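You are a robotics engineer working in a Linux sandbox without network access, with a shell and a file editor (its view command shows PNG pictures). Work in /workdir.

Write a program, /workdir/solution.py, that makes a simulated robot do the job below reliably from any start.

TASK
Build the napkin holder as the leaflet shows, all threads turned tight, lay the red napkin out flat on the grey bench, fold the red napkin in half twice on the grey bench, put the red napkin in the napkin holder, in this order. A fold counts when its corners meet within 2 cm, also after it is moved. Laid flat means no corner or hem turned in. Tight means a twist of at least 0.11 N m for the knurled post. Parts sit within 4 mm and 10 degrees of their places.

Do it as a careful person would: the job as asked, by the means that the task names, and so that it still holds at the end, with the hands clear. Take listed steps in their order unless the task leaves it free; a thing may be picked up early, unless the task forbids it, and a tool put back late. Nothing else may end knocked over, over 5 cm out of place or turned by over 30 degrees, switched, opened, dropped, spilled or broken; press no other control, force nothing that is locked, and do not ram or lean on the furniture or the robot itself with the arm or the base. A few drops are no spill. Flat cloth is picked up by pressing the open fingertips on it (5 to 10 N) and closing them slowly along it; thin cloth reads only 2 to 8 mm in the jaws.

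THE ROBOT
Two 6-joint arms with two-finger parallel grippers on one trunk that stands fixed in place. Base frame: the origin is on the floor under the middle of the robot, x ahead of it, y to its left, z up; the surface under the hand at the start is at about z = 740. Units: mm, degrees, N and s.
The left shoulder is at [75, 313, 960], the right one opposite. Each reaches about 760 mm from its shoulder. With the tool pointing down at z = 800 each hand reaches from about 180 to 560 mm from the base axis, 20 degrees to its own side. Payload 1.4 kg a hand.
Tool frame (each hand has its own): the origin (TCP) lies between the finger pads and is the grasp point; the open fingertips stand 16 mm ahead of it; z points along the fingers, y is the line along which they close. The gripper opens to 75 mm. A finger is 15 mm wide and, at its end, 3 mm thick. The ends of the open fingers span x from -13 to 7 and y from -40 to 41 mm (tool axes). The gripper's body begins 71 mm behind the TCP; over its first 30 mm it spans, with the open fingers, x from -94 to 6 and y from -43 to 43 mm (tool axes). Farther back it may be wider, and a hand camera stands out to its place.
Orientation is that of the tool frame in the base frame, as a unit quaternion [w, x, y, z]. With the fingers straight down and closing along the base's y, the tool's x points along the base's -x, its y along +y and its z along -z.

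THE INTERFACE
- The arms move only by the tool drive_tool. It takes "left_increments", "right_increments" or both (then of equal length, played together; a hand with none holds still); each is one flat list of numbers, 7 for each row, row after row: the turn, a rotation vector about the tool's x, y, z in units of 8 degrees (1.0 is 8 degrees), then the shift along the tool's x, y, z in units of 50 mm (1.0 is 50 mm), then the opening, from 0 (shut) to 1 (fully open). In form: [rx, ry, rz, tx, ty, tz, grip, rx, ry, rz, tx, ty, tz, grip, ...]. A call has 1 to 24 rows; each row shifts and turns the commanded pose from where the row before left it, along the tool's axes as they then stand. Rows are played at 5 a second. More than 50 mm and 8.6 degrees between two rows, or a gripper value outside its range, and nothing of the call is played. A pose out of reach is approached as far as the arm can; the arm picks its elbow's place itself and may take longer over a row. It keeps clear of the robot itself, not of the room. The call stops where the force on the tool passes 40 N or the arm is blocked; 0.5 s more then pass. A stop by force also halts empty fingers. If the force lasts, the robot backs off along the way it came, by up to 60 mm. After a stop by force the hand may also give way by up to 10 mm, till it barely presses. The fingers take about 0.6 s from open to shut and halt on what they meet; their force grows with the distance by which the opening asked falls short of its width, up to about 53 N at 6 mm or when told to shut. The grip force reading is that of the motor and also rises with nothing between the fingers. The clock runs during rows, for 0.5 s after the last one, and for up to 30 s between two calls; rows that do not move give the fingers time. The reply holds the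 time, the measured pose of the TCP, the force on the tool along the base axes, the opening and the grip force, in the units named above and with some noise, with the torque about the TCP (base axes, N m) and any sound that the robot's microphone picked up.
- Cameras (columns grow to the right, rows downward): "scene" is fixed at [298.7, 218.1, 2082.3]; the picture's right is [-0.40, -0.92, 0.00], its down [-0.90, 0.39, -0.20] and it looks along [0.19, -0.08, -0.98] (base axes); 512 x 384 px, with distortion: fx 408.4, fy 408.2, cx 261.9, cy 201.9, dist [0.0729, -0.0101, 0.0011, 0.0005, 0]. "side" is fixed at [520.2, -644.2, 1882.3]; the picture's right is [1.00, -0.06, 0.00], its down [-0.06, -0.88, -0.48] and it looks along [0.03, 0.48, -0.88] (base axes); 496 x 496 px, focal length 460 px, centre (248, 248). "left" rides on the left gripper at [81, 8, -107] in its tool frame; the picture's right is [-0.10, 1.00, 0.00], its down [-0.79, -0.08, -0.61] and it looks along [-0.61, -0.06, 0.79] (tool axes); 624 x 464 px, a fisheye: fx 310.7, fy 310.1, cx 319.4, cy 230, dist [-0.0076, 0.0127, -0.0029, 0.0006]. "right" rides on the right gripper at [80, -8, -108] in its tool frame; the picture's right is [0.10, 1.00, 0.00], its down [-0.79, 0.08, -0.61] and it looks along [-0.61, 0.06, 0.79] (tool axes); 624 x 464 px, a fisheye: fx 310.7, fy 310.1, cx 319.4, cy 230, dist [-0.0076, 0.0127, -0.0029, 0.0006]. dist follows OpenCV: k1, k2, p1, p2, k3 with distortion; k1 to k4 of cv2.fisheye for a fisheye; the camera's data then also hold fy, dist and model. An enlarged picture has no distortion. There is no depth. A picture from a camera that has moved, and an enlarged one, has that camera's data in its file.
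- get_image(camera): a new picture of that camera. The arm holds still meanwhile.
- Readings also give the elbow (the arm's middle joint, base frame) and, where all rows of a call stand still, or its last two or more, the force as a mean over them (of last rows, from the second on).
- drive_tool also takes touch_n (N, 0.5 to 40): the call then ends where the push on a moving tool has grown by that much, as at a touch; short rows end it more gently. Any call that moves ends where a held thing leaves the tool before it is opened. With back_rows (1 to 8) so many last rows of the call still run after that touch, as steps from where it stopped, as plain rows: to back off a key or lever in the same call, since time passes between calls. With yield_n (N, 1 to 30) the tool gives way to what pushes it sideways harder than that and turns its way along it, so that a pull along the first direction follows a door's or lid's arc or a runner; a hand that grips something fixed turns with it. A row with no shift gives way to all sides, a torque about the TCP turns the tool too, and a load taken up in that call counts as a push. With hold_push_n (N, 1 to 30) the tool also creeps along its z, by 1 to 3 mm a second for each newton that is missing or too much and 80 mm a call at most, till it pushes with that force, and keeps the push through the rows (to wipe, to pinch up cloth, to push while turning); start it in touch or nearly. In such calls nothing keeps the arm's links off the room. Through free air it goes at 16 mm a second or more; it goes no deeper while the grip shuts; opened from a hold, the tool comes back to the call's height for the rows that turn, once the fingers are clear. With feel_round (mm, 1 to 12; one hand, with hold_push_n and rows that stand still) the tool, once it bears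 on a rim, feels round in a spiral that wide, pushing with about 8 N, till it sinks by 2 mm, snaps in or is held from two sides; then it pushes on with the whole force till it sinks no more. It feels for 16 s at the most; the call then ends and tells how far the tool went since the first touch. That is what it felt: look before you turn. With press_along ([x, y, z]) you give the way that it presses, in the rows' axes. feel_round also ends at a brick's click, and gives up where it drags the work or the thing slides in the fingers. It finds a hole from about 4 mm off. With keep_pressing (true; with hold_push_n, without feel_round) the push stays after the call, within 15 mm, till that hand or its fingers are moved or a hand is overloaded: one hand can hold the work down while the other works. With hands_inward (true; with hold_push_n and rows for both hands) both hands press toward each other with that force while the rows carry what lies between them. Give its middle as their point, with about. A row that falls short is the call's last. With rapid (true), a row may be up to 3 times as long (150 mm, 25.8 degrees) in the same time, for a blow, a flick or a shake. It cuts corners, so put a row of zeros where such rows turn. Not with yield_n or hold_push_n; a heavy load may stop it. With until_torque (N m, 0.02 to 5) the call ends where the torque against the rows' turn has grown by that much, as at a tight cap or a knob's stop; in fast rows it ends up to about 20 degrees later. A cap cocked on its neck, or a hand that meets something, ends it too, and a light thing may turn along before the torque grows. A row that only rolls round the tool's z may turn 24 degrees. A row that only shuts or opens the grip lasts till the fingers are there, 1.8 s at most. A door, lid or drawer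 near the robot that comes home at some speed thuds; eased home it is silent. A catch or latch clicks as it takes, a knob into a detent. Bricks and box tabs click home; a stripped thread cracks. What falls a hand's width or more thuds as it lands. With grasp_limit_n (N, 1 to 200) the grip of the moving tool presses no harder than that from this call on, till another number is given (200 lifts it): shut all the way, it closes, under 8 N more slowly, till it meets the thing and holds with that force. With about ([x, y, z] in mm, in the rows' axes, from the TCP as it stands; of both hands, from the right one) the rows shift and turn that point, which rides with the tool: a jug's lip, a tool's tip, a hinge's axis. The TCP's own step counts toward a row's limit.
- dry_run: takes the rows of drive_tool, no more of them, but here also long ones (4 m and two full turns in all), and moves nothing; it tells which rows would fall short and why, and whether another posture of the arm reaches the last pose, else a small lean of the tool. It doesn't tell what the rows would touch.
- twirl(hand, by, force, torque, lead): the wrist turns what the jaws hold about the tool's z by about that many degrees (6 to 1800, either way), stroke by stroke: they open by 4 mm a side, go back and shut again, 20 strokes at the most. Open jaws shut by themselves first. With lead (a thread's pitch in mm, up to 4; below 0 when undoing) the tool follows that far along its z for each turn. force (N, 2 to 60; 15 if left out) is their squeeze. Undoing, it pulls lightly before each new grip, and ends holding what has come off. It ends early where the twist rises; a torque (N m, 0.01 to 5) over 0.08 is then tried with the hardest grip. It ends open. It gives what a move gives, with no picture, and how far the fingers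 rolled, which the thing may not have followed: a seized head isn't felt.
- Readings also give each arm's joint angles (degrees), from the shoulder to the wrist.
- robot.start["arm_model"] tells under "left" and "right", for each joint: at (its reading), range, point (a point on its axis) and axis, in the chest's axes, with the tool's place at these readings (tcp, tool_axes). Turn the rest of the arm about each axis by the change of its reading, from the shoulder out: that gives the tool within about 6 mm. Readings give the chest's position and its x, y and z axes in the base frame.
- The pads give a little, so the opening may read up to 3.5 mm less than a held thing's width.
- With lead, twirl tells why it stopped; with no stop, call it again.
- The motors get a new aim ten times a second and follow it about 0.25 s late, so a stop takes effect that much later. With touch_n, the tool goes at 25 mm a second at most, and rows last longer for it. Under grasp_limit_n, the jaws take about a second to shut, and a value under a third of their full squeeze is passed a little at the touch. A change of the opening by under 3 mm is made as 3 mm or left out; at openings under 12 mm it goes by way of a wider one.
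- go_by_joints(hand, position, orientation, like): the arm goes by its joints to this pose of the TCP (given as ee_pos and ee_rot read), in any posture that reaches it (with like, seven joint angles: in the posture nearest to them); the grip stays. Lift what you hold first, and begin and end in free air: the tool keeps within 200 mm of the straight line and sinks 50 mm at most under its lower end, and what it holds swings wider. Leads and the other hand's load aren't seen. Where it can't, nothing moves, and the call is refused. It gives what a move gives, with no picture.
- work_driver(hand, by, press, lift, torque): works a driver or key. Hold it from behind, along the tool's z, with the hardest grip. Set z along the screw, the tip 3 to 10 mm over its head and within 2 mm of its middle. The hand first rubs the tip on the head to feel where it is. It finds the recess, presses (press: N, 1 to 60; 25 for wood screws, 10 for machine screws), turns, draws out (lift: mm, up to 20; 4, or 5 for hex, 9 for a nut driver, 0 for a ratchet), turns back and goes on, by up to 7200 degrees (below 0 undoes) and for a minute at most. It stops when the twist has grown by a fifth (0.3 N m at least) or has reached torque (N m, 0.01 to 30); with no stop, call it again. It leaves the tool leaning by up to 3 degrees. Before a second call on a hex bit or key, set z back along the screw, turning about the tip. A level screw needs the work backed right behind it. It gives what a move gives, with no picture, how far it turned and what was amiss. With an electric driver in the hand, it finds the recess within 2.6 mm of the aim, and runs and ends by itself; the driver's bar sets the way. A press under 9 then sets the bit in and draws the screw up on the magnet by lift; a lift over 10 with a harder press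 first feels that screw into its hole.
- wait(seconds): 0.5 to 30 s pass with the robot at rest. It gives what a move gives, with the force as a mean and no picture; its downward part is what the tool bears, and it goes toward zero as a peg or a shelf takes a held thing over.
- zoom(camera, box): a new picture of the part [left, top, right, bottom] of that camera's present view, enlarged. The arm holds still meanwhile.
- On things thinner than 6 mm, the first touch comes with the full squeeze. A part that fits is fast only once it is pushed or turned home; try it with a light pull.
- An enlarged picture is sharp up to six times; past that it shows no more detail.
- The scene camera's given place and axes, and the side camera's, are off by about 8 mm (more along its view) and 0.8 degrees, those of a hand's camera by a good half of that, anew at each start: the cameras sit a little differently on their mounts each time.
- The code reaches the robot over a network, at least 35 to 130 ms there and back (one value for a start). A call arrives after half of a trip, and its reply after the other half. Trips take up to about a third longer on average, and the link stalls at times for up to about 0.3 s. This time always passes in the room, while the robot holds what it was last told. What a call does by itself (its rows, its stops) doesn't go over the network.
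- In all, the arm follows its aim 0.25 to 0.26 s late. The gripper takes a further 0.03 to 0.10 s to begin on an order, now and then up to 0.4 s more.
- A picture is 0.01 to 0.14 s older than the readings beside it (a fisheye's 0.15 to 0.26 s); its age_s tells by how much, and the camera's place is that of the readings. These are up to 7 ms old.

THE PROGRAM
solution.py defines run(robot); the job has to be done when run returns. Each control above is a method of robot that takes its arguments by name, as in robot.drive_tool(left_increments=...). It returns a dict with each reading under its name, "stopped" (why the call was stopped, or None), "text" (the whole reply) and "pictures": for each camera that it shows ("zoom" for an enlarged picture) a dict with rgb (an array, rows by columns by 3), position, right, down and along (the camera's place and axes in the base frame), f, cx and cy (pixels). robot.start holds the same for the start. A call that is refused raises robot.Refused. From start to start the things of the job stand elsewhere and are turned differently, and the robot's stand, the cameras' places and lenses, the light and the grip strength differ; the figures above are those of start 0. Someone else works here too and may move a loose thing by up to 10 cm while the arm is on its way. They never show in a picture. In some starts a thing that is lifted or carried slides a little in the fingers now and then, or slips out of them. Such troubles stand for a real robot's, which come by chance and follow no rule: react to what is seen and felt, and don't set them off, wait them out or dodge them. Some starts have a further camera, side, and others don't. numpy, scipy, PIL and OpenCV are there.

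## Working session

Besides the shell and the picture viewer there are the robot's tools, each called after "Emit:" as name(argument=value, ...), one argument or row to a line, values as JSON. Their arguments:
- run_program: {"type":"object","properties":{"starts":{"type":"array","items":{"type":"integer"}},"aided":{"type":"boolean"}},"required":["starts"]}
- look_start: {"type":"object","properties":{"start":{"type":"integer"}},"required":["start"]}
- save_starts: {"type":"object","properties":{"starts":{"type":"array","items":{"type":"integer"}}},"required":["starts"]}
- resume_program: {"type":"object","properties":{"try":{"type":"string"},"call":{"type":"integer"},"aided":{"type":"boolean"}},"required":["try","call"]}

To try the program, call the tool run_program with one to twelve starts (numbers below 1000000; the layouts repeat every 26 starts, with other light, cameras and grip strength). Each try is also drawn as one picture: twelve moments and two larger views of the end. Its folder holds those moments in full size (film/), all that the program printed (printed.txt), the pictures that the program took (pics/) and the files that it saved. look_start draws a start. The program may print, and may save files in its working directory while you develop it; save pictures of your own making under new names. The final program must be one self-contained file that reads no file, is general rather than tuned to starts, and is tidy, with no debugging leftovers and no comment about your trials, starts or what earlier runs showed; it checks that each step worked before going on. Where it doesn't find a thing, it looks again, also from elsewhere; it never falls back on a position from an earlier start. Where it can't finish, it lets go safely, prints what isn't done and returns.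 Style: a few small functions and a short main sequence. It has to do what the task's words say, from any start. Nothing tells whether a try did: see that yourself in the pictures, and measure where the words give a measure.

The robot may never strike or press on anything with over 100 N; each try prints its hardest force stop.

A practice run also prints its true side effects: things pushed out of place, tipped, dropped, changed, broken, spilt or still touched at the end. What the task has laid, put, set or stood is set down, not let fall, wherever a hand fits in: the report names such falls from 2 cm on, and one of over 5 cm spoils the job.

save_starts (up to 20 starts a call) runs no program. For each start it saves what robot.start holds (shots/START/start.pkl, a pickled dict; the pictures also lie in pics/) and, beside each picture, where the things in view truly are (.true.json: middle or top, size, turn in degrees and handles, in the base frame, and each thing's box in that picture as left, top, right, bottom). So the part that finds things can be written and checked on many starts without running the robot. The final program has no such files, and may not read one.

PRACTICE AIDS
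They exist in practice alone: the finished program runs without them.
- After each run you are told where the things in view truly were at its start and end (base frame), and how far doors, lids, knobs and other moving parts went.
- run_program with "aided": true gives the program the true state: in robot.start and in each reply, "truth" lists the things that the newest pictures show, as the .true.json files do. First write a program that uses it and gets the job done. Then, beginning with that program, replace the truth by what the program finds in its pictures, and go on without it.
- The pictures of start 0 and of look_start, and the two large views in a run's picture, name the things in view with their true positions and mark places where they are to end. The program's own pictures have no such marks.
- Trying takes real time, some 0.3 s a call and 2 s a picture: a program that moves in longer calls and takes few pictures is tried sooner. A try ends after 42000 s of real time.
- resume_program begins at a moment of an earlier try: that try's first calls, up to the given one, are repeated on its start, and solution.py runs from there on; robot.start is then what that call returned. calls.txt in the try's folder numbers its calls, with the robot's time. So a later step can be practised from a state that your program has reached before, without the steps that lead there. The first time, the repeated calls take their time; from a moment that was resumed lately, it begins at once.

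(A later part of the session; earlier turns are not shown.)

```bash
cd /workdir && cat runs/048_start7/log.txt | tail -40; echo ------; cat runs/048_start9/log.txt | tail -30; python3 dev/tail.py 048_start9 6; cat dev/t.sh
```

```text
   t3 post 0.95
   meeting 34.8524996777375 18
   t4 post 0.95
   t5 post 0.92
   t6 post 0.89
[checkpoint passed: call 48]
   t7 post 0.91
   t8 seat [0.9 0.6 0.9]
   t9 seat [0.9 0.6 0.9]
   t10 seat [1.  0.7 0.9]
   t11 seat [1.  0.7 0.9]
[checkpoint over: call 60]
   push post 0 [-0.4 -0.2  3.  -0.   0.   0.1] [1.  0.1 4.9]
   stroke 45.0 0.17 0.0 [ 1.2 -0.1 -0.3]
   stroke 216.89533967351554 0.43 0.03 [0.6 0.5 0.5]
   stroke 389.04248442801565 0.38 0.02 [0.6 0.3 0.6]
   stroke 560.6909794061868 0.01 0.14 [-0.2  1.4  0.9]
   stroke 732.2306537030204 -0.13 0.07 [-0.6  1.  -0.1]
   stroke 904.3851506441515 -0.13 0.08 [-0.8  0.2  0.6]
   stroke 1075.1943505665865 1.01 0.36 [-1.5  0.3  0.4]
[checkpoint done: call 111]
post: sim 155 real 157 call 111
   pick left 7.986829749167978 348 29.6
   t12 post 1.00
   pick left 7.832167824891839 780 29.6
   [124 stopped] stopped in row 8 (left hand): the held thing left the tool; the commanded pose is now the measured one
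Traceback (most recent call last):
  File "solution.py", line 1895, in run
    try: f(_Log(robot))
         ~^^^^^^^^^^^^^
  File "solution.py", line 1992, in run
    hand = pick_up(room, part)
  File "solution.py", line 1406, in pick_up
    check_grasp(room, hand)
    ~~~~~~~~~~~^^^^^^^^^^^^
  File "solution.py", line 1388, in check_grasp
    raise Lost(f"a {part.kind.name} slipped out of the {hand.name} hand")
<run_path>.Lost: a post slipped out of the left hand

EXC Lost('a post slipped out of the left hand') ['run:1895', 'run:1992', 'pick_up:1406', 'check_grasp:1388']
------
off [[3.5, 1.5], [7.8, 9.0]]
   t0 post 0.84
   t1 post 0.81
[checkpoint found: call 12]
   pick left 7.559156430090786 780 29.6
   t2 post 0.90
   pick left 5.273971619428422 1914 29.6
   t3 post 1.00
   meeting 30.79582379463593 0
   t4 post 0.94
   t5 post 0.85
Traceback (most recent call last):
  File "solution.py", line 1895, in run
    try: f(_Log(robot))
         ~^^^^^^^^^^^^^
  File "solution.py", line 1993, in run
    pass_on(room, hand, *seating_grips(room, part)); checkpoint(room, 'passed')
    ~~~~~~~^^^^^^^^^^^^^^^^^^^^^^^^^^^^^^^^^^^^^^^^
  File "solution.py", line 1439, in pass_on
    raise Lost("the fingers of the two hands are in each other's way")
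<run_path>.Lost: the fingers of the two hands are in each other's way

EXC Lost("the fingers of the two hands are in each other's way") ['run:1895', 'run:1993', 'pass_on:1439']
41 {'r': 1} L [326.4, -41.4, 871.1] 14.6 51.5 [-0. -0.  1.] R [333.8, -54.9, 886.5] 37.0 0.0 [ 6.  0. -2.]  
42 {'r': 2} L [326.2, -41.5, 871.1] 14.3 51.2 [-0. -0.  1.] R [333.8, -55.2, 886.5] 23.5 52.2 [ 2. -0. -0.]  
43 {'l': 2} L [326.2, -41.5, 871.0] 15.7 0.1 [0. 1. 2.] R [333.7, -55.3, 886.4] 24.4 51.7 [1. 0. 0.]  
44 {'l': 2} L [326.3, -41.4, 871.0] 14.3 47.1 [-0.  1.  1.] R [333.7, -55.3, 886.4] 23.5 52.0 [ 1. -0. -0.]  
45 {'r': 2} L [326.3, -41.4, 871.0] 14.6 48.0 [2. 0. 2.] R [333.4, -55.3, 886.4] 33.6 0.0 [-0. -0. -0.]  
46 {'r': 1} L [326.2, -41.4, 871.0] 14.6 47.8 [-0. -1.  1.] R [344.9, -75.6, 924.7] 33.6 0.0 [ 0.  2. -4.]  
#!/bin/bash
# t.sh RUN cols size first last | RUN:n ... : montage of trace pictures
python3 - "$@" <<'PY'
import sys,os; sys.path.insert(0,'/workdir/dev')
from util import *
import glob
cols,size=int(sys.argv[1]),int(sys.argv[2]); ims=[];lab=[]
for a in sys.argv[3:]:
    if '_start' in a: run=a; continue
    lo,_,hi=a.partition('-')
    for n in range(int(lo),int(hi or lo)+1):
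        p=f'/workdir/runs/{run}/t{n:03d}.jpg'
        if not os.path.exists(p): continue
        im=np.array(Image.open(p).convert('RGB')); k=size/max(im.shape[:2]); ims.append(cv2.resize(im,None,fx=k,fy=k,interpolation=cv2.INTER_AREA)); lab.append(run.split('start')[1])
mont(ims,'/workdir/a.png',cols,1,lab)
PY
```

```bash
cd /workdir && cat dev/util.py && python3 - <<'E'
import sys; sys.path.insert(0,'dev')
from util import *
c=calls('048_start9')
for i in (42,43,44):
    print(i,c[i][0],{k:(np.round(v,2).tolist() if isinstance(v,list) else v) for k,v in c[i][1].items()}); print(c[i][2]['text'][:900]); print()
E
python3 dev/tail.py 048_start7 8; dev/t.sh 3 500 048_start9 3-5 048_start7 12 4-5
```

```text
import json,pickle,sys
sys.path.insert(0,'/workdir/dev')
from lib import *
from PIL import Image
from mont import mont
np.set_printoptions(precision=2,suppress=True,linewidth=170)
def loadpic(path):
    d=json.load(open(path.replace('.png','.json'))); d['rgb']=np.array(Image.open(path).convert('RGB')); return View(d)
def calls(run):
    f=open(f'/workdir/runs/{run}/calls.pkl','rb'); out=[]
    while True:
        try: out.append(pickle.load(f))
        except EOFError: return out
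def save(p,rgb): Image.fromarray(rgb).save(p)
def shot(i): return pickle.load(open(f'/workdir/shots/{i}/start.pkl','rb'))
def truth(i): return json.load(open(f'/workdir/shots/{i}/pics/000_scene.true.json'))['things']
def readpose(r,h):
    w,x,y,z=r[h+'_ee_rot']; return pose(r[h+'_ee_pos'],Rotation.from_quat([x,y,z,w]).as_matrix())
def draw(sights,scale=1,crop=False):
    v=sights[0].view; im=cv2.resize(v.rgb,None,fx=scale,fy=scale,interpolation=cv2.INTER_CUBIC); U=[]
    for s in sights:
        p=s.contour(4.0)[0]; U.append(v.pixels(p))
        for u in v.pixels(p): cv2.circle(im,tuple(int(a*16) for a in (u+.5)*scale-.5),12,(255,0,255),-1,cv2.LINE_AA,4)
        if hasattr(s,'rays'):
            ok=np.abs(s.misses())<2.5*s.noise
            for u,o in zip(v.pixels(s.rays),ok): cv2.circle(im,tuple(int(a*16) for a in (u+.5)*scale-.5),12,(0,255,0) if o else (255,0,0),-1,cv2.LINE_AA,4)
    if crop and len(np.concatenate(U)):
        U=np.concatenate(U)*scale; a=np.maximum(U.min(0)-25,0).astype(int); b=(U.max(0)+25).astype(int); im=im[a[1]:b[1],a[0]:b[0]]
    return im
def handviews(run):
    """(hand, view, last reading) for each hand picture"""
    out=[];last=None
    for n,a,r in calls(run):
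        if 'left_ee_pos' in r: last=r
        if n=='get_image' and a['camera'] in('left','right'): out.append((a['camera'],View(r['pictures'][a['camera']]),last))
    return out
def sildist(solids,T,rays):
    d=[(rays@s.placed(T).outline()[2].T).max(1) for s in solids if s.look]
    return np.min(d,0)
def refine_shape(P,sigma,groups,iters=3):
    """groups: list of (unknowns,[(sight,shapefn)]); joint GN with Schur complement"""
    P0=P.copy();P=P.copy()
    for it in range(iters):
        A=np.diag(1/sigma**2);b=(P-P0)/sigma**2;keep=[];allr=[]
        for us,ss in groups:
            def f(P): return np.concatenate([sildist(fn(P),s.relation(),s.rays)*s.view.focal[0]/s.noise for s,fn in ss])
            r=f(P);allr.append(r);w=1/(1+(r/2)**2)**2
            Jp=np.array([(f(P+0.02*e)-r)/0.02 for e in np.eye(len(P))]);Ju=[]
            for u in us:
                for k in range(6):
                    u.step[k]+=.005;Ju.append((f(P)-r)/.005);u.step[k]-=.005
            Ju=np.array(Ju);st=np.concatenate([u.step for u in us])
            C=np.linalg.inv((Ju*w)@Ju.T+np.eye(len(st)));B=(Jp*w)@Ju.T;g=(Ju*w)@r+st
            A+=(Jp*w)@Jp.T-B@C@B.T;b+=(Jp*w)@r-B@C@g;keep.append((us,C,B,g))
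        dP=-np.linalg.solve(A,b);P+=dP
        for us,C,B,g in keep:
            for u,d in zip(us,(-C@(g+B.T@dP)).reshape(-1,6)): u.step+=d
        print('med',np.median(np.abs(np.concatenate(allr))),P)
    return P
def kept(run,name):
    v=object.__new__(View); v.__dict__=pickle.load(open(f'/workdir/runs/{run}/{name}.pk','rb')); v.tones={}; return v
def loadck(run,n):
    import lib
    class U(pickle.Unpickler):
        def persistent_load(s,i): return None if i=='robot' else getattr(lib,i[2:])
    return U(open(f'/workdir/runs/{run}/ck_{n}.pkl','rb')).load()[:2]
def drawcloth(c,extra=(),scale=1.0,pad=40):
    im=c.plan.rgb.copy(); P=lambda p: tuple(int(round(v)) for v in c.plan.cells(p)[::-1])
    for p in c.outline[::3]: im[P(p)[::-1]]=(255,255,0)
    for t in c.tips():
        p,d,a=t[:3]; cv2.line(im,P(p),P(p+20*d),(0,0,255),1); cv2.putText(im,'%d'%a,P(p-18*d),0,.4,(0,0,0),1)
    for i,p in enumerate(extra): cv2.circle(im,P(p),4,(0,255,0),1); cv2.putText(im,str(i),P(p),0,.45,(0,255,255),1)
    u=c.plan.cells(c.outline); a=np.maximum(u.min(0)-pad,0).astype(int); b=(u.max(0)+pad).astype(int)
    return cv2.resize(im[a[0]:b[0],a[1]:b[1]],None,fx=scale,fy=scale,interpolation=cv2.INTER_CUBIC)
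def ck(run,n):
    room=loadck(run,n)[0]
    for p in room.parts: p.kind={'post':POST,'rail':RAIL}.get(p.kind.name,PLATE)
    return room
42 drive_tool {'right_increments': [-0.0, 0.0, -0.0, 0.0, 0.0, -0.0, 0.0, 0.0, 0.0, 0.0, -0.0, 0.0, 0.0, 0.0]}
time: 46.2
left_ee_pos: [326.2, -41.5, 871.1]
left_ee_rot: [0.431, 0.433, 0.752, -0.248]
left_wrist_force: [-0.1, -0.2, 1.0]
left_mean force: [-0.16, 0.4, 1.07]
left_moment: [0.04, 0.08, 0.01]
left_grip_width: 14.3
left_grasp_force: 51.2
left_joint angles: [49.0, 13.1, 0.0, 138.2, -30.4, 80.6, -5.6]
left_elbow: [112.2, 239.9, 1217.0]
right_ee_pos: [333.8, -55.2, 886.5]
right_ee_rot: [-0.247, 0.479, 0.826, 0.165]
right_wrist_force: [2.2, -0.1, -0.4]
right_mean force: [1.49, -0.33, -0.55]
right_moment: [0.05, 0.03, -0.01]
right_grip_width: 23.5
right_grasp_force: 52.2
right_joint angles: [21.1, 27.4, 0.0, 105.3, 50.7, 55.6, 80.3]
right_elbow: [191.9, -249.0, 1194.1]
right joints allow a turn about the tool's z of: [30.0, -210.0]
chest position: [-0.0, -0.1, 959.9]
chest axes: [[1.0, 0.0, 0.0], [0.0, 1.0, 0.0], [0.0, 0.0, 1.0]]

43 drive_tool {'left_increments': [0.0, 0.0, -0.0, -0.0, 0.0, 0.0, 0.32, -0.0, 0.0, 0.0, 0.0, 0.0, 0.0, 0.32]}
time: 52.0
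left_ee_pos: [326.2, -41.5, 871.0]
left_ee_rot: [0.43, 0.434, 0.752, -0.249]
left_wrist_force: [0.2, 0.9, 2.2]
left_mean force: [0.08, 0.09, 1.28]
left_moment: [0.05, 0.08, 0.04]
left_grip_width: 15.7
left_grasp_force: 0.1
left_joint angles: [49.0, 13.1, 0.0, 138.2, -30.4, 80.6, -5.6]
left_elbow: [112.2, 239.9, 1217.0]
right_ee_pos: [333.7, -55.3, 886.4]
right_ee_rot: [-0.247, 0.479, 0.826, 0.165]
right_wrist_force: [0.8, 0.2, 0.0]
right_mean force: [1.44, -0.03, -0.06]
right_moment: [0.05, 0.02, -0.01]
right_grip_width: 24.4
right_grasp_force: 51.7
right_joint angles: [21.1, 27.4, 0.0, 105.3, 50.7, 55.6, 80.3]
right_elbow: [191.9, -249.0, 1194.1]
left joints allow a turn about the tool's z of: [110.0, -120.0]
chest position: [-0.0, -0.1, 959.9]
chest axes: [[1.0, 0.0, 0.0], [0.0, 1.0, 0.0], [0.0, 0.0, 1.0]]

44 drive_tool {'left_increments': [0.0, 0.0, -0.0, -0.0, 0.0, 0.0, 0.0, 0.0, -0.0, 0.0, 0.0, 0.0, 0.0, 0.0]}
time: 53.1
left_ee_pos: [326.3, -41.4, 871.0]
left_ee_rot: [0.43, 0.434, 0.752, -0.249]
left_wrist_force: [-0.1, 1.0, 1.1]
left_mean force: [-0.09, 0.08, 1.47]
left_moment: [0.1, 0.09, 0.04]
left_grip_width: 14.3
left_grasp_force: 47.1
left_joint angles: [49.0, 13.1, 0.0, 138.2, -30.5, 80.5, -5.6]
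left_elbow: [112.2, 239.9, 1217.0]
right_ee_pos: [333.7, -55.3, 886.4]
right_ee_rot: [-0.247, 0.479, 0.826, 0.165]
right_wrist_force: [1.3, -0.2, -0.4]
right_mean force: [1.27, 0.33, -0.07]
right_moment: [0.07, 0.02, -0.03]
right_grip_width: 23.5
right_grasp_force: 52.0
right_joint angles: [21.1, 27.4, 0.0, 105.3, 50.7, 55.6, 80.3]
right_elbow: [191.9, -249.0, 1194.1]
left joints allow a turn about the tool's z of: [110.0, -120.0]
chest position: [-0.0, -0.1, 959.9]
chest axes: [[1.0, 0.0, 0.0], [0.0, 1.0, 0.0], [0.0, 0.0, 1.0]]

117 {'l': 1} L [421.5, 285.9, 784.2] 29.7 0.1 [-7.  1.  2.] R [182.5, -472.1, 974.4] 33.4 0.1 [ 1.  0. -1.]  
118 {'l': 3} L [424.7, 284.6, 760.4] 29.7 0.1 [-6.  1.  2.] R [182.5, -472.1, 974.4] 33.4 0.0 [ 0. -0. -1.]  
119 {'l': 1} L [424.6, 284.2, 759.4] 29.7 0.0 [-0. -0.  1.] R [182.5, -472.1, 974.4] 33.4 0.1 [ 0.  0. -0.]  
120 {'l': 1} L [422.7, 285.0, 756.4] 29.7 0.1 [-0.  1. -0.] R [182.5, -472.1, 974.4] 33.4 0.0 [ 1. -0. -0.]  
121 {'l': 1} L [422.7, 284.7, 756.2] 29.7 0.1 [-3. -0.  0.] R [182.5, -472.1, 974.5] 33.4 0.0 [ 1.  0. -1.]  
122 {'l': 1} L [422.9, 285.3, 756.5] 29.7 0.0 [2. 0. 0.] R [182.6, -472.1, 974.5] 33.4 0.0 [ 1.  0. -2.]  
123 {'l': 2} L [422.9, 285.4, 756.4] 14.5 59.9 [0. 0. 0.] R [182.6, -472.1, 974.5] 33.4 0.0 [ 0. -0. -1.]  
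124 {'l': 8} L [422.8, 285.4, 821.1] 0.0 45.5 [ 1. -1. -1.] R [182.6, -472.1, 974.6] 33.4 0.1 [-0. -0. -0.] stopped in row 8 (left hand): the held thing left the tool; the commanded pose is now the measured one topped in row 8 (left hand): the held thing left the tool; the commanded pose is now the measur
```

View /workdir/a.png

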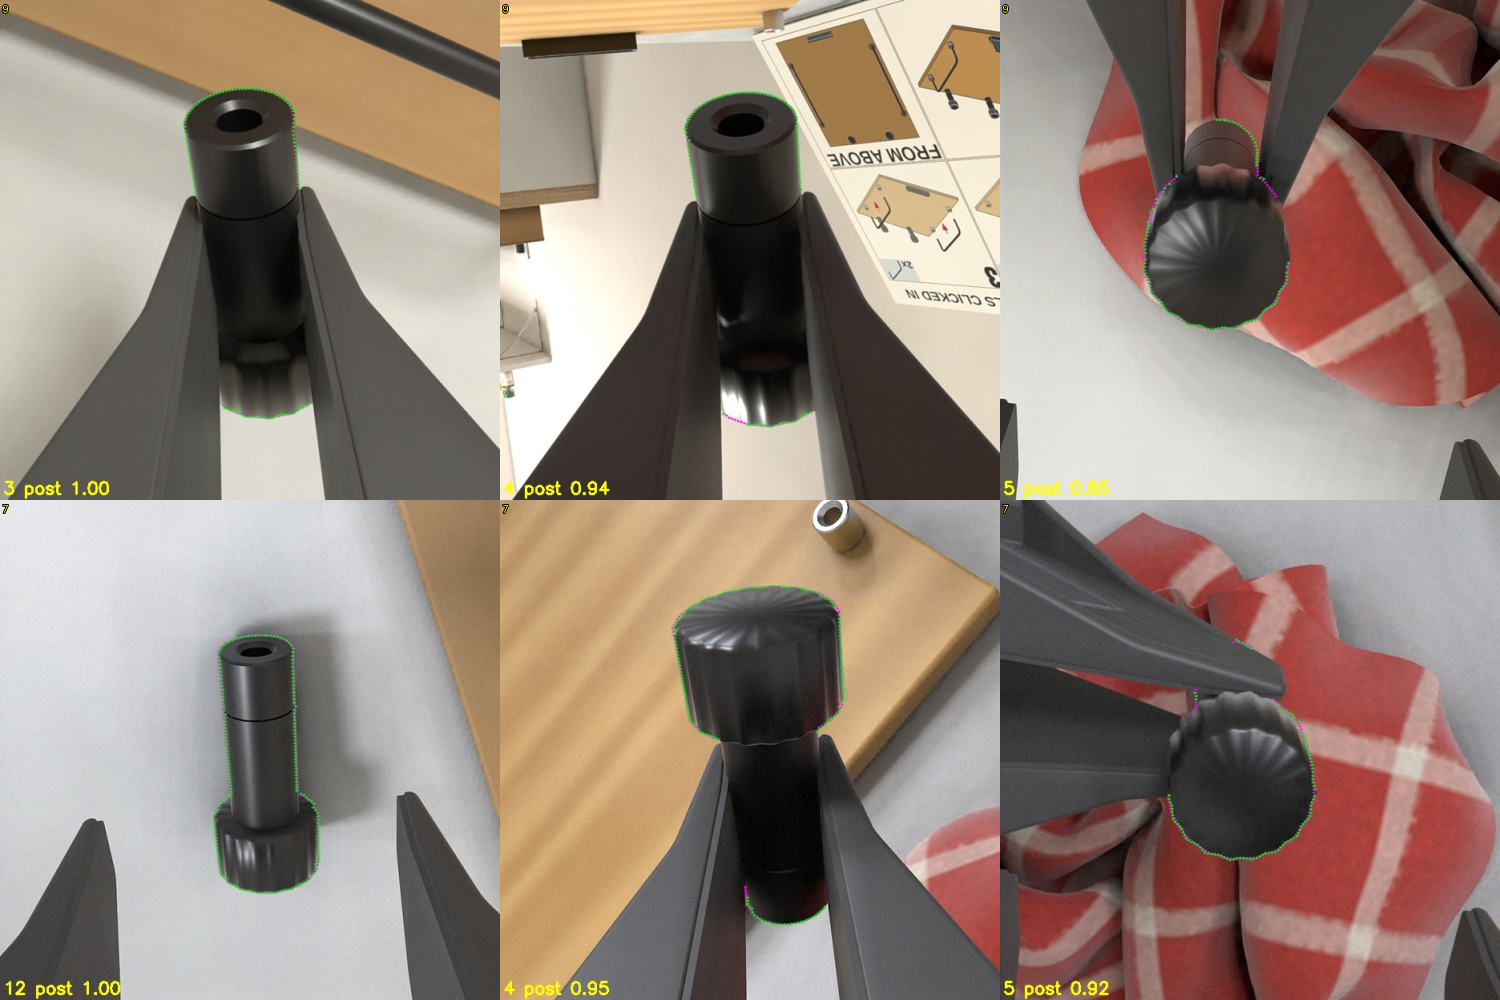

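```bash
cd /workdir && cat dev/moves.py dev/layouts.py && python3 - <<'E'
import sys; sys.path.insert(0,'dev')
from util import *
for n in (348,780,1914): print(n, POST.grips[n][:3].round(2).tolist(), POST.widths[n], POST.depths[n])
room=ck('048_start9',12); c=calls('048_start9'); r=c[43][2]
L,R=room.rig.left,room.rig.right
l,rr=L.true(readpose(r,'left')),R.true(readpose(r,'right'))
print(inv(rr)@l)
print(inv(POST.grips[0])@POST.grips[1914])
print(gaps_beside(POST,inv(POST.grips[1914]),15.6,np.arange(24)))
print(len(POST.grips),len(RAIL.grips),len(PLATE.grips), len(hand_balls(20.)))
E
```

```text
from layouts import *
def ok(room,H):
    h=room.rig.right; out=[]
    for p in room.parts:
        if p.kind is POST: out.append(len(strokes(h,H@p.seat@shift(z=56)@DOWN)))
        else:
            T=(H@p.seat@p.kind.turns)[:,None]@p.kind.grips[:p.kind.last]
            good=np.minimum(h.slack(T),h.slack(moved(T,45*Z))).max(0)>3
            out.append(int(round(np.degrees(np.arccos(np.clip((-p.kind.grips[:p.kind.last,2,2])[good].max(),-1,1))))) if good.any() else 99)
    return out
for i in range(26):
    if i==18: continue
    room=true_room(i); list_parts(room); o=ok(room,room.holder); line=f'{i} {at(room.holder)[:2]} {heading(room.holder[:3,0]):.0f} {o}'
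    edge=lambda H: (BENCH_SIZE/2-np.abs(carry(inv(room.bench)@H,HOLDER[0].points)[:,:2])).min()
    line+=f' edge {edge(room.holder):.0f}'
    if min(o[:2])<7 or max(o[2:])>45:
        C=[(np.hypot(x,y)+1.5*abs(a),x,y,a) for x in range(-140,21,10) for y in range(-60,101,20) for a in (0,-10,10,-20,20)]
        for c,x,y,a in sorted(C):
            H=moved(room.holder@turn(Z,a),[x,y,0])
            if edge(H)<-15: continue
            o=ok(room,H)
            if min(o[:2])>=7 and max(o[2:])<=45: line+=f'  -> {x},{y},{a} {o} edge {edge(H):.0f}'; break
        else: line+=' NONE'
    print(line)
from util import *
def layout(i):
    T={}
    for cam in ('scene','side'):
        for t in json.load(open(f'/workdir/shots/{i}/pics/000_{cam}.true.json'))['things']:
            T.setdefault(t['name'],[]); 
            if not any(np.allclose(u.get('centre',u.get('top')),t.get('centre',t.get('top')),atol=1) and u.keys()==t.keys() for u in T[t['name']]): T[t['name']].append(t)
    return T
if __name__=='__main__':
    T=layout(2)
    for k,v in T.items():
        for t in v: print({a:b for a,b in t.items() if a!='box'})
class FakeRobot:
    def __init__(s,i): s.start=shot(i)
def true_room(i):
    T=layout(i); room=Room(FakeRobot(i)); g=lambda n,k='centre': [t for t in T[n] if k in t][0]
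    b=g('grey bench','top'); room.bench=flat_pose(*b['top'][:2],b['yaw']+90)
    h=g('napkin holder'); room.holder=flat_pose(*h['centre'][:2],h['yaw']); b=g('rail board'); room.board=flat_pose(*b['centre'][:2],b['yaw'])
    room.T=T
    return room
def free_floor(room,points):
    """distance of bench points from holder, board and bench edges / far zone"""
    p=np.c_[points[...,:2].reshape(-1,2),np.full(points[...,0].size,745.)]
    d=[Block(room.holder,(HOLDER_HALF,HOLDER_HALF,99)).distance(p),Block(room.board,(*BOARD_HALF,99)).distance(p)]
    x=carry(inv(room.bench),p)[:,0]+395
    return np.min(d+[x,490-x],0).reshape(points.shape[:-1])
348 [[0.0, 0.0, 1.0, -9.0], [0.0, 1.0, -0.0, 0.0], [-1.0, 0.0, 0.0, 10.0]] 15.6 9
780 [[0.0, 0.0, 1.0, -9.0], [0.0, 1.0, -0.0, 0.0], [-1.0, 0.0, 0.0, 18.0]] 15.6 9
1914 [[0.0, 0.0, 1.0, -13.0], [0.0, 1.0, -0.0, 0.0], [-1.0, 0.0, 0.0, 24.0]] 15.6 13
[[-0.08  0.   -1.    9.04]
 [-0.01  1.    0.    3.73]
 [ 1.    0.01 -0.08 25.36]
 [ 0.    0.    0.    1.  ]]
[[-0. -0. -1. 13.]
 [ 0.  1. -0.  0.]
 [ 1.  0. -0. 28.]
 [ 0.  0.  0.  1.]]
[  3.61   0.89  -0.96  -0.29  -0.35  -0.46   0.01  -0.9   -0.27 -13.27 -12.93 -12.83 -14.29 -12.83 -12.93 -13.27  -0.27  -0.9    0.01  -0.46  -0.35  -0.29  -0.96   0.89]
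2196 310 106 88
```

```bash
cd /workdir && python3 - <<'E'
import re
p='src/a_zshapes.py'; s=open(p).read()
s=s.replace("((14, -5, 3), (7, -9, 4.5), (0, -14, 5.5), (-10, -22, 7.5), (-20, -30, 11.5),\n                          (-32, -40, 16), (-46, -56, 22), (-60, -92, 25))",
"((14, -7, 3), (7, -12, 4.5), (0, -17, 5.5), (-10, -25, 7.5), (-20, -33, 11.5),\n                          (-32, -42, 16), (-46, -56, 22), (-60, -92, 25))")
open(p,'w').write(s)

p='src/f_assemble.py'; s=open(p).read()
s=s.replace("""    numbers, merits = numbers[gaps > 2], (merits + 1.5 * np.minimum(gaps, 8) - 6)[gaps > 2]
""","""    numbers, merits = numbers[gaps > 3], (merits + 1.5 * np.minimum(gaps, 9) - 8)[gaps > 3]
""")
s=s.replace("kind.widths[n], numbers).max() > 3.5:","kind.widths[n], numbers).max() > 6:")
s=s.replace("""    hand.part, hand.grasp = part, shift(y=-carry(grasp, at(part.kind.grips[number]))[1]) @ grasp
""","""    hand.part, hand.grip, hand.grasp = part, number, shift(y=-carry(grasp, at(part.kind.grips[number]))[1]) @ grasp
""")
s=s.replace('''    """Take a loose part with the hand that can best; returns that hand."""''','''    """Take a loose part with the hand that can best."""''')
s=s.replace("""            check_grasp(room, hand)
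            return hand
""","""            return check_grasp(room, hand)
""")
a=s.index("def pass_on("); b=s.index("# ---------------------------------------------------------------- seating the parts")
s=s[:a]+'''def release(room, hand, spare=10.0):
    hand.part = None
    hand.jaws(hand.width + spare, grasp_limit_n=200)
    hand.go(backed(hand.aim, 45))


def put_down(room, hand):
    """Lay the held part on a free spot of the bench, toward the left hand's side."""
    part = hand.part
    balls = np.r_[hand_balls(hand.width + 10), place_balls(hand.grasp, part.balls)]
    tools = ATTITUDES.copy()
    tools[:, :2, 3] = -(tools @ hand.grasp @ pose(part.kind.middle))[:, :2, 3]
    tools[:, 2, 3] = BENCH_Z + 3 - (place_balls(tools, balls) @ [0, 0, 1, -1]).min(1)
    heights = (tools @ hand.grasp @ pose(part.kind.middle))[:, 2, 3]
    tools = tools[heights < heights.min() + 6]
    spots = box(range(220, 521, 50), range(-450, 451, 50), (0,))
    spots = spots[within(spots, room.bench, BENCH_SIZE / 2 - 70)]
    for spot in sorted(spots, key=lambda spot: norm(spot - (330, 180, 0))):
        options = moved(tools, spot)
        options = options[np.minimum(hand.slack(options), hand.slack(backed(options, 45))) > 4]
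        gaps = room.clearance(hand, moved(options, 12 * Z), hand.width + 10, other=False) if len(options) else np.zeros(1)
        if gaps.max() > 14 and min(block.distance(spot + 765 * Z) for block in room.obstacles([part])[len(room.fixtures()):]) > 20:
            park(room, room.rig.other(hand))
            travel(room, hand, moved(options[gaps.argmax()], 30 * Z))
            hand.settle(options[gaps.argmax()], 1.5)
            release(room, hand)
            part.pose = None
            return
    raise Failed(f"there is no room to put a {part.kind.name} down")


def pass_on(room, part):
    """Give a part from the left hand to the right, in a grip that can seat it."""
    giver, taker = room.rig.hands
    score, tool, number = plan_meeting(room, giver, part, giver.grasp, giver.width, *seating_grips(room, part))
    print("   meeting", score, number)
    if tool is None:
        put_down(room, giver)
        raise Lost(f"the {part.kind.name} sits badly in the left hand")
    park(room, taker)
    travel(room, giver, tool)
    check_grasp(room, giver)
    opening = part.kind.widths[number] + 12
    travel(room, taker, backed(part.pose @ part.kind.grips[number], LOOK_BACK), opening + 20)
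    giver.part = None
    try:
        if giver.width < 1 or not measure(room, part, taker.picture(), 6, 1.5):
            raise Lost(f"the right hand does not see the {part.kind.name}")
        close_on(room, taker, part, number, opening)
        if giver.jaws(giver.width + 10) < giver.opening - 4:
            giver.jaws(0)
            release(room, taker)
            raise Lost("the fingers of the two hands are in each other's way")
    except Lost:
        giver.part = part
        park(room, taker)
        put_down(room, giver)
        raise
    giver.go(backed(giver.aim, 50))
    park(room, giver)
    check_grasp(room, taker)


'''+s[b:]
a=s.index("def release(room, hand, spare=10.0):", s.index("def push_in")); b=s.index("def strokes(")
s=s[:a]+s[b:]
open(p,'w').write(s)
p='src/b_robot.py'; s=open(p).read()
s=s.replace("self.part = self.grasp = None","self.part = self.grip = self.grasp = None")
open(p,'w').write(s)
E
python3 build.py && python3 - <<'E'
import sys; sys.path.insert(0,'/workdir/dev')
from util import *
import time
print(len(POST.grips),len(RAIL.grips),len(PLATE.grips), len(hand_balls(20.)))
for K in (POST,RAIL,PLATE):
    t=time.time(); g=np.array([gaps_beside(K,inv(K.grips[n]),K.widths[n],np.arange(K.last)).max() for n in range(K.last,len(K.grips),1 if K is not POST else 29)])
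    print(K.name,time.time()-t,np.histogram(g,[-99,0,3,6,9,99])[0])
    if K is POST:
        for n,x in list(zip(range(K.last,len(K.grips),29),g)):
            G=K.grips[n]; print(n,carry(G,(0,0,K.depths[n]))[2].round(),K.depths[n],G[2,2].round(2),G[2,0].round(2),x.round(1),end=' | ')
E
```

```text
2160 306 106 94
post 3.9702563285827637 [12 11  7  9 35]
24 10.0 9 -0.0 -1.0 10.0 | 53 10.0 9 -0.26 0.97 14.7 | 82 10.0 9 0.71 0.71 21.5 | 111 10.0 9 0.26 0.97 20.7 | 140 10.0 9 -0.5 0.87 7.2 | 169 10.0 9 0.0 1.0 20.2 | 198 10.0 9 0.5 -0.87 17.0 | 227 10.0 9 -0.71 0.71 -15.7 | 256 10.0 9 -0.26 -0.97 1.7 | 285 10.0 9 0.71 -0.71 19.9 | 314 10.0 9 0.26 -0.97 13.8 | 343 10.0 9 0.5 0.87 21.0 | 372 10.0 9 -0.0 -1.0 8.9 | 401 10.0 9 -0.26 0.97 14.7 | 430 10.0 9 0.71 0.71 21.9 | 459 18.0 9 0.26 0.97 14.4 | 488 18.0 9 -0.71 0.71 -16.8 | 517 18.0 9 0.5 0.87 14.5 | 546 18.0 9 0.26 -0.97 6.3 | 575 18.0 9 0.71 0.71 15.3 | 604 18.0 9 0.5 -0.87 9.1 | 633 18.0 9 0.0 1.0 12.1 | 662 18.0 9 0.71 -0.71 12.5 | 691 18.0 9 -0.26 0.97 8.3 | 720 18.0 9 0.0 -1.0 2.7 | 749 18.0 9 -0.5 0.87 1.9 | 778 18.0 9 0.26 0.97 13.9 | 807 18.0 9 -0.71 0.71 -16.8 | 836 18.0 9 0.5 0.87 14.5 | 865 26.0 9 0.5 -0.87 1.6 | 894 26.0 9 -0.5 0.87 -3.0 | 923 26.0 9 0.71 0.71 9.9 | 952 26.0 9 0.26 -0.97 -0.3 | 981 26.0 9 -0.26 0.97 0.9 | 1010 26.0 9 0.5 0.87 9.5 | 1039 26.0 9 0.71 -0.71 5.1 | 1068 26.0 9 0.0 1.0 5.4 | 1097 26.0 9 0.26 0.97 7.9 | 1126 26.0 9 0.5 -0.87 2.4 | 1155 26.0 9 -0.5 0.87 -2.1 | 1184 13.0 13 -0.5 0.87 5.6 | 1213 13.0 13 -0.0 1.0 17.1 | 1242 13.0 13 0.5 -0.87 16.2 | 1271 13.0 13 -0.71 0.71 -15.2 | 1300 13.0 13 -0.26 -0.97 4.2 | 1329 13.0 13 0.71 -0.71 19.2 | 1358 13.0 13 0.26 -0.97 13.7 | 1387 13.0 13 0.5 0.87 20.0 | 1416 13.0 13 0.0 -1.0 8.4 | 1445 13.0 13 -0.26 0.97 11.6 | 1474 13.0 13 0.71 0.71 20.4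 | 1503 13.0 13 0.26 0.97 19.7 | 1532 13.0 13 -0.5 0.87 5.6 | 1561 13.0 13 -0.0 1.0 16.9 | 1590 13.0 13 0.5 -0.87 16.2 | 1619 24.0 13 -0.0 1.0 6.2 | 1648 24.0 13 -0.0 -1.0 1.2 | 1677 24.0 13 0.71 0.71 11.8 | 1706 24.0 13 0.71 -0.71 8.8 | 1735 24.0 13 -0.5 0.87 -3.2 | 1764 24.0 13 0.5 0.87 11.3 | 1793 24.0 13 0.5 -0.87 5.7 | 1822 24.0 13 -0.26 0.97 2.7 | 1851 24.0 13 0.26 0.97 9.9 | 1880 24.0 13 0.26 -0.97 3.1 | 1909 24.0 13 -0.0 1.0 6.8 | 1938 24.0 13 -0.0 -1.0 0.7 | 1967 24.0 13 0.71 0.71 11.1 | 1996 48.0 10 0.34 -0.94 -2.9 | 2025 48.0 10 0.0 1.0 0.1 | 2054 48.0 10 -0.64 -0.77 -23.6 | 2083 48.0 10 -0.34 0.94 -3.0 | 2112 48.0 10 0.0 -1.0 -3.4 | 2141 48.0 10 0.34 0.94 0.4 | rail 29.920193910598755 [ 38   8   2  12 176]
name plate 4.004243612289429 [12  0  8  0 44]
```

```bash
cd /workdir && python3 - <<'E'
p='src/d_survey.py'; s=open(p).read()
s=s.replace('''def oriented(view, guess, turns, mark, look):
    """Of the turns of a board that look alike, the one with its mark where the picture has it."""
    options = [guess @ turn(Z, a) for a in turns]
''','''def oriented(view, guess, turns, mark, look, before):
    """Of the turns of a board that look alike, the one nearest to how it stood, or with its mark where the picture has it."""
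    options = [guess @ turn(Z, a) for a in turns]
    if before is not None:
        return min(options, key=lambda option: apart(option, before)[1])
''')
s=s.replace('''def find_boards(room):
    """For the holder''','''def sight_boards(room):
    """For the holder''')
s=s.replace('''    for guess, shape, turns, mark, look in ((holder, HOLDER, (0, 90, 180, 270), SLOT_MARK, "dark"), (board, BOARD, (0, 180), STAND_MARK, "teal")):
''','''    for guess, shape, *marks in ((holder, HOLDER, (0, 90, 180, 270), SLOT_MARK, "dark", room.holder),
                                 (board, BOARD, (0, 180), STAND_MARK, "teal", room.board)):
''')
s=s.replace("oriented(near, guess, turns, mark, look)","oriented(near, guess, *marks)")
s=s.replace('''def calibrate_mount(''','''def find_boards(room):
    """The poses of the holder and the parts board; the arms are moved where they hide them."""
    found = []
    for inward in (False, True):
        for hand in room.rig.hands:
            travel(room, hand, shift(240, 130 * hand.side, 990) @ turn(Z, -25 * hand.side) @ DOWN if inward else park_pose(hand))
        found.append(sight_boards(room))
        shares, places = zip(*(max(options, key=lambda option: option[0]) for options in zip(*found)))
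        if min(shares) > 0.85:
            break
    return places


def calibrate_mount(''')
a=s.index("    found = []\n    for inward in (False, True):\n        for hand in rig.hands:"); b=s.index("    calibration = Calibration(room)")
s=s[:a]+"    room.holder, room.board = find_boards(room)\n"+s[b:]
open(p,'w').write(s)

p='src/e_parts.py'; s=open(p).read()
s=s.replace('''        self.fast = False
''','''        self.fast, self.on_board = False, where is not None
''')
s+='''

def place_holder(room, seen):
    room.holder = flat_pose(*at(seen)[:2], heading(seen[:3, 0]))
    for part in room.parts:
        if part.fast:
            part.pose = room.holder @ part.seat


def relocate(room):
    """Look anew at the whole bench, where things may have been moved."""
    holder, board = find_boards(room)
    if np.any(np.array(apart(holder, room.holder)) > (8, 2)):
        place_holder(room, holder)
    if np.any(np.array(apart(board, room.board)) > (8, 2.5)):
        for part in room.parts:
            if part.on_board:
                part.pose = board @ inv(room.board) @ part.pose
        room.board = board
    park(room, *room.rig.hands)
    find_clutter(room)
'''
s=s.replace('''    """Find a loose part: first round where it was, then all over the bench, last with the hands' cameras."""
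    rig, last = room.rig, room.board if part.pose is None else part.pose
''','''    """Find a loose part: first round where it was, then all over the bench, last with the hands' cameras."""
    rig, last = room.rig, room.board if part.pose is None else part.pose
    park(room, *rig.hands)
    if part.on_board and measure(room, part, rig.overview(), (4, 4, 1), (2, 2, 3)):
        part.pose = last
        return
    part.on_board = False
''')
open(p,'w').write(s)

p='src/f_assemble.py'; s=open(p).read()
s=s.replace('''            release(room, hand)
            part.pose = None
            return
''','''            return release(room, hand)
''')
s=s.replace('''    grasp = inv(hand.pose) @ part.pose
    hand.part, hand.grip''','''    grasp, part.on_board = inv(hand.pose) @ part.pose, False
    hand.part, hand.grip''')
a=s.index("def sight_seat("); b=s.index("def push_in(")
s=s[:a]+'''def sight_holder(room, view, hiding=(), reaches=NEAR_SEARCH):
    """The holder's pose as a hand's camera sees it, and that sight."""
    camera, holder = [view.tool, view.hand.mount], Unknown(room.holder, (reaches[0] / 3,) * 2 + (2,), (0.5, 0.5, reaches[0] / 10))
    hiding = own_hand(view, camera) + [([holder, p.seat], p.kind.solids) for p in room.parts if p.fast] + list(hiding)
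    sight = Sight(view, camera, [holder], HOLDER, hiding)
    share = fit([sight], [holder], reaches)
    trace(sight, f"holder {share:.2f}")
    if share < 0.55:
        raise Lost("the holder is not where it was")
    place_holder(room, holder.value)
    return holder, sight


def sight_seat(room, part):
    """Correct the pose of a part at or over its seat; returns the holder's pose as seen with it, and whether the part was seen."""
    hand, kind = room.rig.right, part.kind
    view, middle = hand.picture(), pose(part.middle, hand.pose)
    near = room.rig.zoom(view, np.r_[carry(part.pose, kind.points), carry(room.holder @ part.seat, box((-20, 20), (-20, 20), (0,)))], 104)
    place = Unknown(middle, (2, 0.5 if hand.part else 2, 2), (3, 4, 3))
    body = [place, inv(middle) @ part.pose]
    holder, whole = sight_holder(room, view, [(body, kind.solids)])
    sights = [whole, Sight(near, whole.camera, [holder], HOLDER + STUDS, whole.screens),
              Sight(near, whole.camera, body, kind.solids, own_hand(view, whole.camera) + [([holder], HOLDER[1:])] * (hand.part is None))]
    fit(sights, [holder, place], (20, 14, 10, 7, 5, 3, 2))
    seen = sights[2].matched() > 0.5 * max(20, sights[2].expected)
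    trace(sights[1:], f"seat {np.round([s.matched() / max(20, s.expected) for s in sights], 2)}")
    if seen:
        part.pose = resolve(body)
        hand.grasp = inv(hand.pose) @ part.pose
    return holder.value, seen


def over_seat(room, part):
    """Bring the held part close over its seat; returns the seat's pose as the hand sees it."""
    hand, kind = room.rig.right, part.kind
    tools = room.holder @ part.seat @ kind.turns @ inv(hand.grasp)
    slack = np.minimum(hand.slack(tools), hand.slack(moved(tools, 45 * Z)))
    inward = unit(at(room.holder) - at(room.holder @ part.seat)) @ -tools[:, :3, 0].T
    unwound = (kind is POST) * np.minimum(0, 30 - hand.joints(tools)[:, 5])
    turned = part.seat @ kind.turns[np.argmax(np.minimum(slack, 8) + inward + 0.1 * unwound)]
    seat = room.holder @ turned
    travel(room, hand, moved(seat @ inv(hand.grasp), 64 * Z))
    check_grasp(room, hand)
    for height in (kind.mouth + 18, kind.mouth + 6):
        hand.go(moved(seat @ inv(hand.grasp), height * Z), 15)
        hand.settle(moved(seat @ inv(hand.grasp), height * Z))
        seat = sight_seat(room, part)[0] @ turned
    return seat


'''+s[b:]
a=s.index("def press_home(")
s=s[:a]+'''def press_home(room, part, seat):
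    """Push a rail or the plate down into its seat."""
    hand, force = room.rig.right, 30 if part.kind is RAIL else 12
    down = push_in(room, part, seat, part.kind.mouth - 3.5)
    for f in np.arange(10, force + 1, 5):
        stop = hand.follow([hand.pushing(down, -f * Z, at(hand.grasp))] * 2)
        print("   press", f, stop, untwist(inv(seat) @ part.pose), hand.force, room.rig.reply["text"].split("chest axes")[1][52:])
    hand.go(down, 20)
    release(room, hand)


def seated(room, part, seat):
    """Whether the part stands in its seat."""
    part.pose = seat
    holder, seen = sight_seat(room, part)
    off = inv(holder @ part.seat) @ part.pose
    print("   seated", seen, carry(off, part.kind.middle) - part.kind.middle, np.degrees(np.arccos(min(1, off[2, 2]))))
    return seen and norm(carry(off, part.kind.middle) - part.kind.middle) < 3 and off[2, 2] > np.cos(np.radians(7))


# ---------------------------------------------------------------- building the holder

def workable(room, holder, spare):
    """Whether the right hand reaches all the empty seats of the holder at this pose, with some mm to spare."""
    hand = room.rig.right
    holder = moved(holder, spare * unit((at(holder) - shoulder(hand.side)) * [1, 1, 0]))
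    for part in room.parts:
        if part.kind is POST and not part.fast:
            if len(strokes(hand, holder @ part.seat @ shift(z=54) @ DOWN)) < 8:
                return False
        elif not part.fast:
            tools = ((holder @ part.seat @ part.kind.turns)[:, None] @ part.kind.grips[:part.kind.last]).reshape(-1, 4, 4)
            if not np.any((np.minimum(hand.slack(tools), hand.slack(moved(tools, 45 * Z))) > 3) & (tools[:, 2, 2] < -0.7)):
                return False
    return True


def dragged(holder, point, by):
    """Where the holder ends when one point of it is dragged."""
    lever = point - at(holder)
    swing = np.degrees(np.cross(lever, by)[2] / (lever[:2] @ lever[:2] + 170 ** 2))
    return pose(point + by) @ turn(Z, swing) @ pose(-point) @ holder


def plan_drag(room):
    """The socket grip, in the holder's frame, and the shortest drag that bring the holder within reach."""
    hand = room.rig.right
    sockets = box((-SOCKET_X, SOCKET_X), (-SOCKET_Y, SOCKET_Y), (HOLDER_TOP + 4,))
    for far, way, socket in itertools.product(range(20, 181, 15), (180, 160, 200, 140, 220, 120, 240, 100, 260, 80, 280), sockets):
        by = far * turn(Z, way)[:3, 0]
        holder = dragged(room.holder, carry(room.holder, socket), by)
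        rim = carry(holder, box(*[np.linspace(-HOLDER_HALF, HOLDER_HALF, 5)] * 2, (8,)))
        if within(rim, room.bench, BENCH_SIZE / 2 + 25).all() and all(block.distance(rim).min() > -10 for block in room.heap) and workable(room, holder, 10):
            tools = pose(carry(room.holder, socket)) @ attitudes((0, 15)) @ shift(z=-16)
            slack = np.min([hand.slack(t) for t in (tools, backed(tools, LOOK_BACK), moved(tools, by), moved(backed(tools, 45), by))], 0)
            tools = tools[slack > 4]
            tools = tools[room.clearance(hand, tools, 32, other=False) > 1] if len(tools) else tools
            if len(tools):
                inward = unit(at(room.holder) - carry(room.holder, socket))
                return inv(room.holder) @ tools[np.argmax(-tools[:, :3, 0] @ inward - 10 * tools[:, 2, 2])], by
    raise Failed("the holder cannot be brought within reach")


def drag_holder(room):
    """Pull the holder nearer by one of its sockets."""
    hand = room.rig.right
    grip, by = plan_drag(room)
    print("   drag", at(grip), by)
    travel(room, hand, backed(room.holder @ grip, LOOK_BACK), 50)
    tool = sight_holder(room, hand.picture())[0].value @ grip
    run_in(hand, tool, 32)
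    if 11 < hand.jaws(0) < 20:
        goal = moved(hand.pose, by)
        hand.nudge(by, 12)
        hand.settle(goal, 4, 2)
        place_holder(room, dragged(room.holder, carry(tool, (0, 0, 16)), (at(hand.pose) - at(tool)) * [1, 1, 0]))
        hand.go(hand.pose)
    release(room, hand, 16)
    hand.go(backed(hand.aim, 30), opening=50)
    sight_holder(room, hand.picture(), reaches=WIDE_SEARCH)


def fit_step(room, part):
    """Take the next step with a part, from whichever hand has it."""
    left, right = room.rig.hands
    if not workable(room, room.holder, 0):
        if right.part:
            put_down(room, right)
            search(room, part)
        drag_holder(room)
    elif left.part:
        pass_on(room, part)
    elif not right.part:
        pick_up(room, part)
    elif right.grip >= part.kind.last:
        put_down(room, right)
        search(room, part)
    else:
        seat = over_seat(room, part)
        (screw_on if part.kind is POST else press_home)(room, part, seat)
        if not seated(room, part, seat):
            raise Lost(f"a {part.kind.name} is not in its seat")
        part.fast, part.pose = True, room.holder @ part.seat


def build_holder(room):
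    """Fit the parts in the leaflet's order; after a mishap, look again and go on from there."""
    list_parts(room)
    for part in room.parts[:2]:
        search(room, part)
    for part in room.parts:
        for _ in range(24):
            try:
                fit_step(room, part)
            except Lost as mishap:
                print(f"Trying again: {mishap}.")
                relocate(room)
                if not any(hand.part for hand in room.rig.hands):
                    search(room, part)
            checkpoint(room, part.kind.name)
            if part.fast:
                break
        else:
            raise Failed(f"a {part.kind.name} cannot be fitted")
'''
s=s.replace('''def close_on(room, hand, part, number, opening):
    """Run in along the fingers and grip a part."""
    tool, width = part.pose @ part.kind.grips[number], part.kind.widths[number]
    hand.go(backed(tool, 28), opening=opening)
    hand.settle(backed(tool, 28), 1.5, 3)
    hand.go(hand.aim @ shift(z=26), 9)
    hand.settle(tool, 0.8, 4)
''','''def run_in(hand, tool, opening):
    """Go the last of the way to a grip along the fingers."""
    hand.go(backed(tool, 28), opening=opening)
    hand.settle(backed(tool, 28), 1.5, 3)
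    hand.go(hand.aim @ shift(z=26), 9)
    hand.settle(tool, 0.8, 4)


def close_on(room, hand, part, number, opening):
    tool, width = part.pose @ part.kind.grips[number], part.kind.widths[number]
    run_in(hand, tool, opening)
''')
open(p,'w').write(s)
E
cat > tests/asm1.py <<'E'
@guard
def run(robot):
    room = surveyed(robot); rig = room.rig
    park(room, *rig.hands); find_clutter(room)
    build_holder(room)
    park(room, *rig.hands); checkpoint(room, 'built'); say('built', rig.robot.n)
E
python3 build.py tests/common.py tests/asm1.py && cat > dev/drags.py <<'E'
from layouts import *
import time
for i in range(26):
    if i==18: continue
    room=true_room(i); list_parts(room); t=time.time()
    if workable(room,room.holder,0): print(i,'ok'); continue
    try:
        g,by=plan_drag(room); H=dragged(room.holder,carry(room.holder@g,(0,0,16)),by)
        print(i,at(g),by,at(H)[:2]-at(room.holder)[:2],round(apart(H,room.holder)[1]),round(time.time()-t,1))
    except Failed as e: print(i,e)
E
cd dev && python3 drags.py
```

```text
0 [-131.   81.   32.] [-89.27 -32.49   0.  ] [-71.37  -1.57] 13 0.7
1 ok
2 [131. -81.  32.] [-80.   0.   0.] [-79.87   2.34] 1 0.3
3 ok
4 [-131.  -81.   32.] [-110.    0.    0.] [-97.16  23.94] 10 0.5
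5 [-131.   81.   32.] [-80.   0.   0.] [-75.2   13.08] 5 0.5
6 ok
7 ok
8 [-127.    -79.93   31.45] [-80.   0.   0.] [-46.09   6.17] 13 0.6
9 ok
10 ok
11 [127.34 -79.06  31.45] [-65.   0.   0.] [-43.75 -11.88] 9 0.5
12 ok
13 [131.72 -76.92  31.45] [-75.18 -27.36   0.  ] [-49.43 -35.1 ] 10 0.7
14 [-131.   81.   32.] [-50.   0.   0.] [-45.3  -8.8] 4 0.1
15 [-131.   81.   32.] [-35.   0.   0.] [-32.94   5.47] 2 0.2
16 [127.78 -78.39  31.45] [-50.   0.   0.] [-30.34  -6.72] 8 0.3
17 ok
19 ok
20 [-126.86   81.14   31.45] [-117.46   42.75    0.  ] [-94.85   9.03] 15 0.3
21 [-131.  -81.   32.] [-20.   0.   0.] [-19.88  -1.05] 0 0.0
22 [131. -81.  32.] [-49.79  41.78   0.  ] [-50.58  22.48] 7 0.2
23 ok
24 [-126.89   81.5    31.45] [-103.37  -37.62    0.  ] [-82.04 -51.98] 10 0.4
25 [126.98 -80.    31.45] [-50.   0.   0.] [-29.16  -5.09] 8 0.3
```

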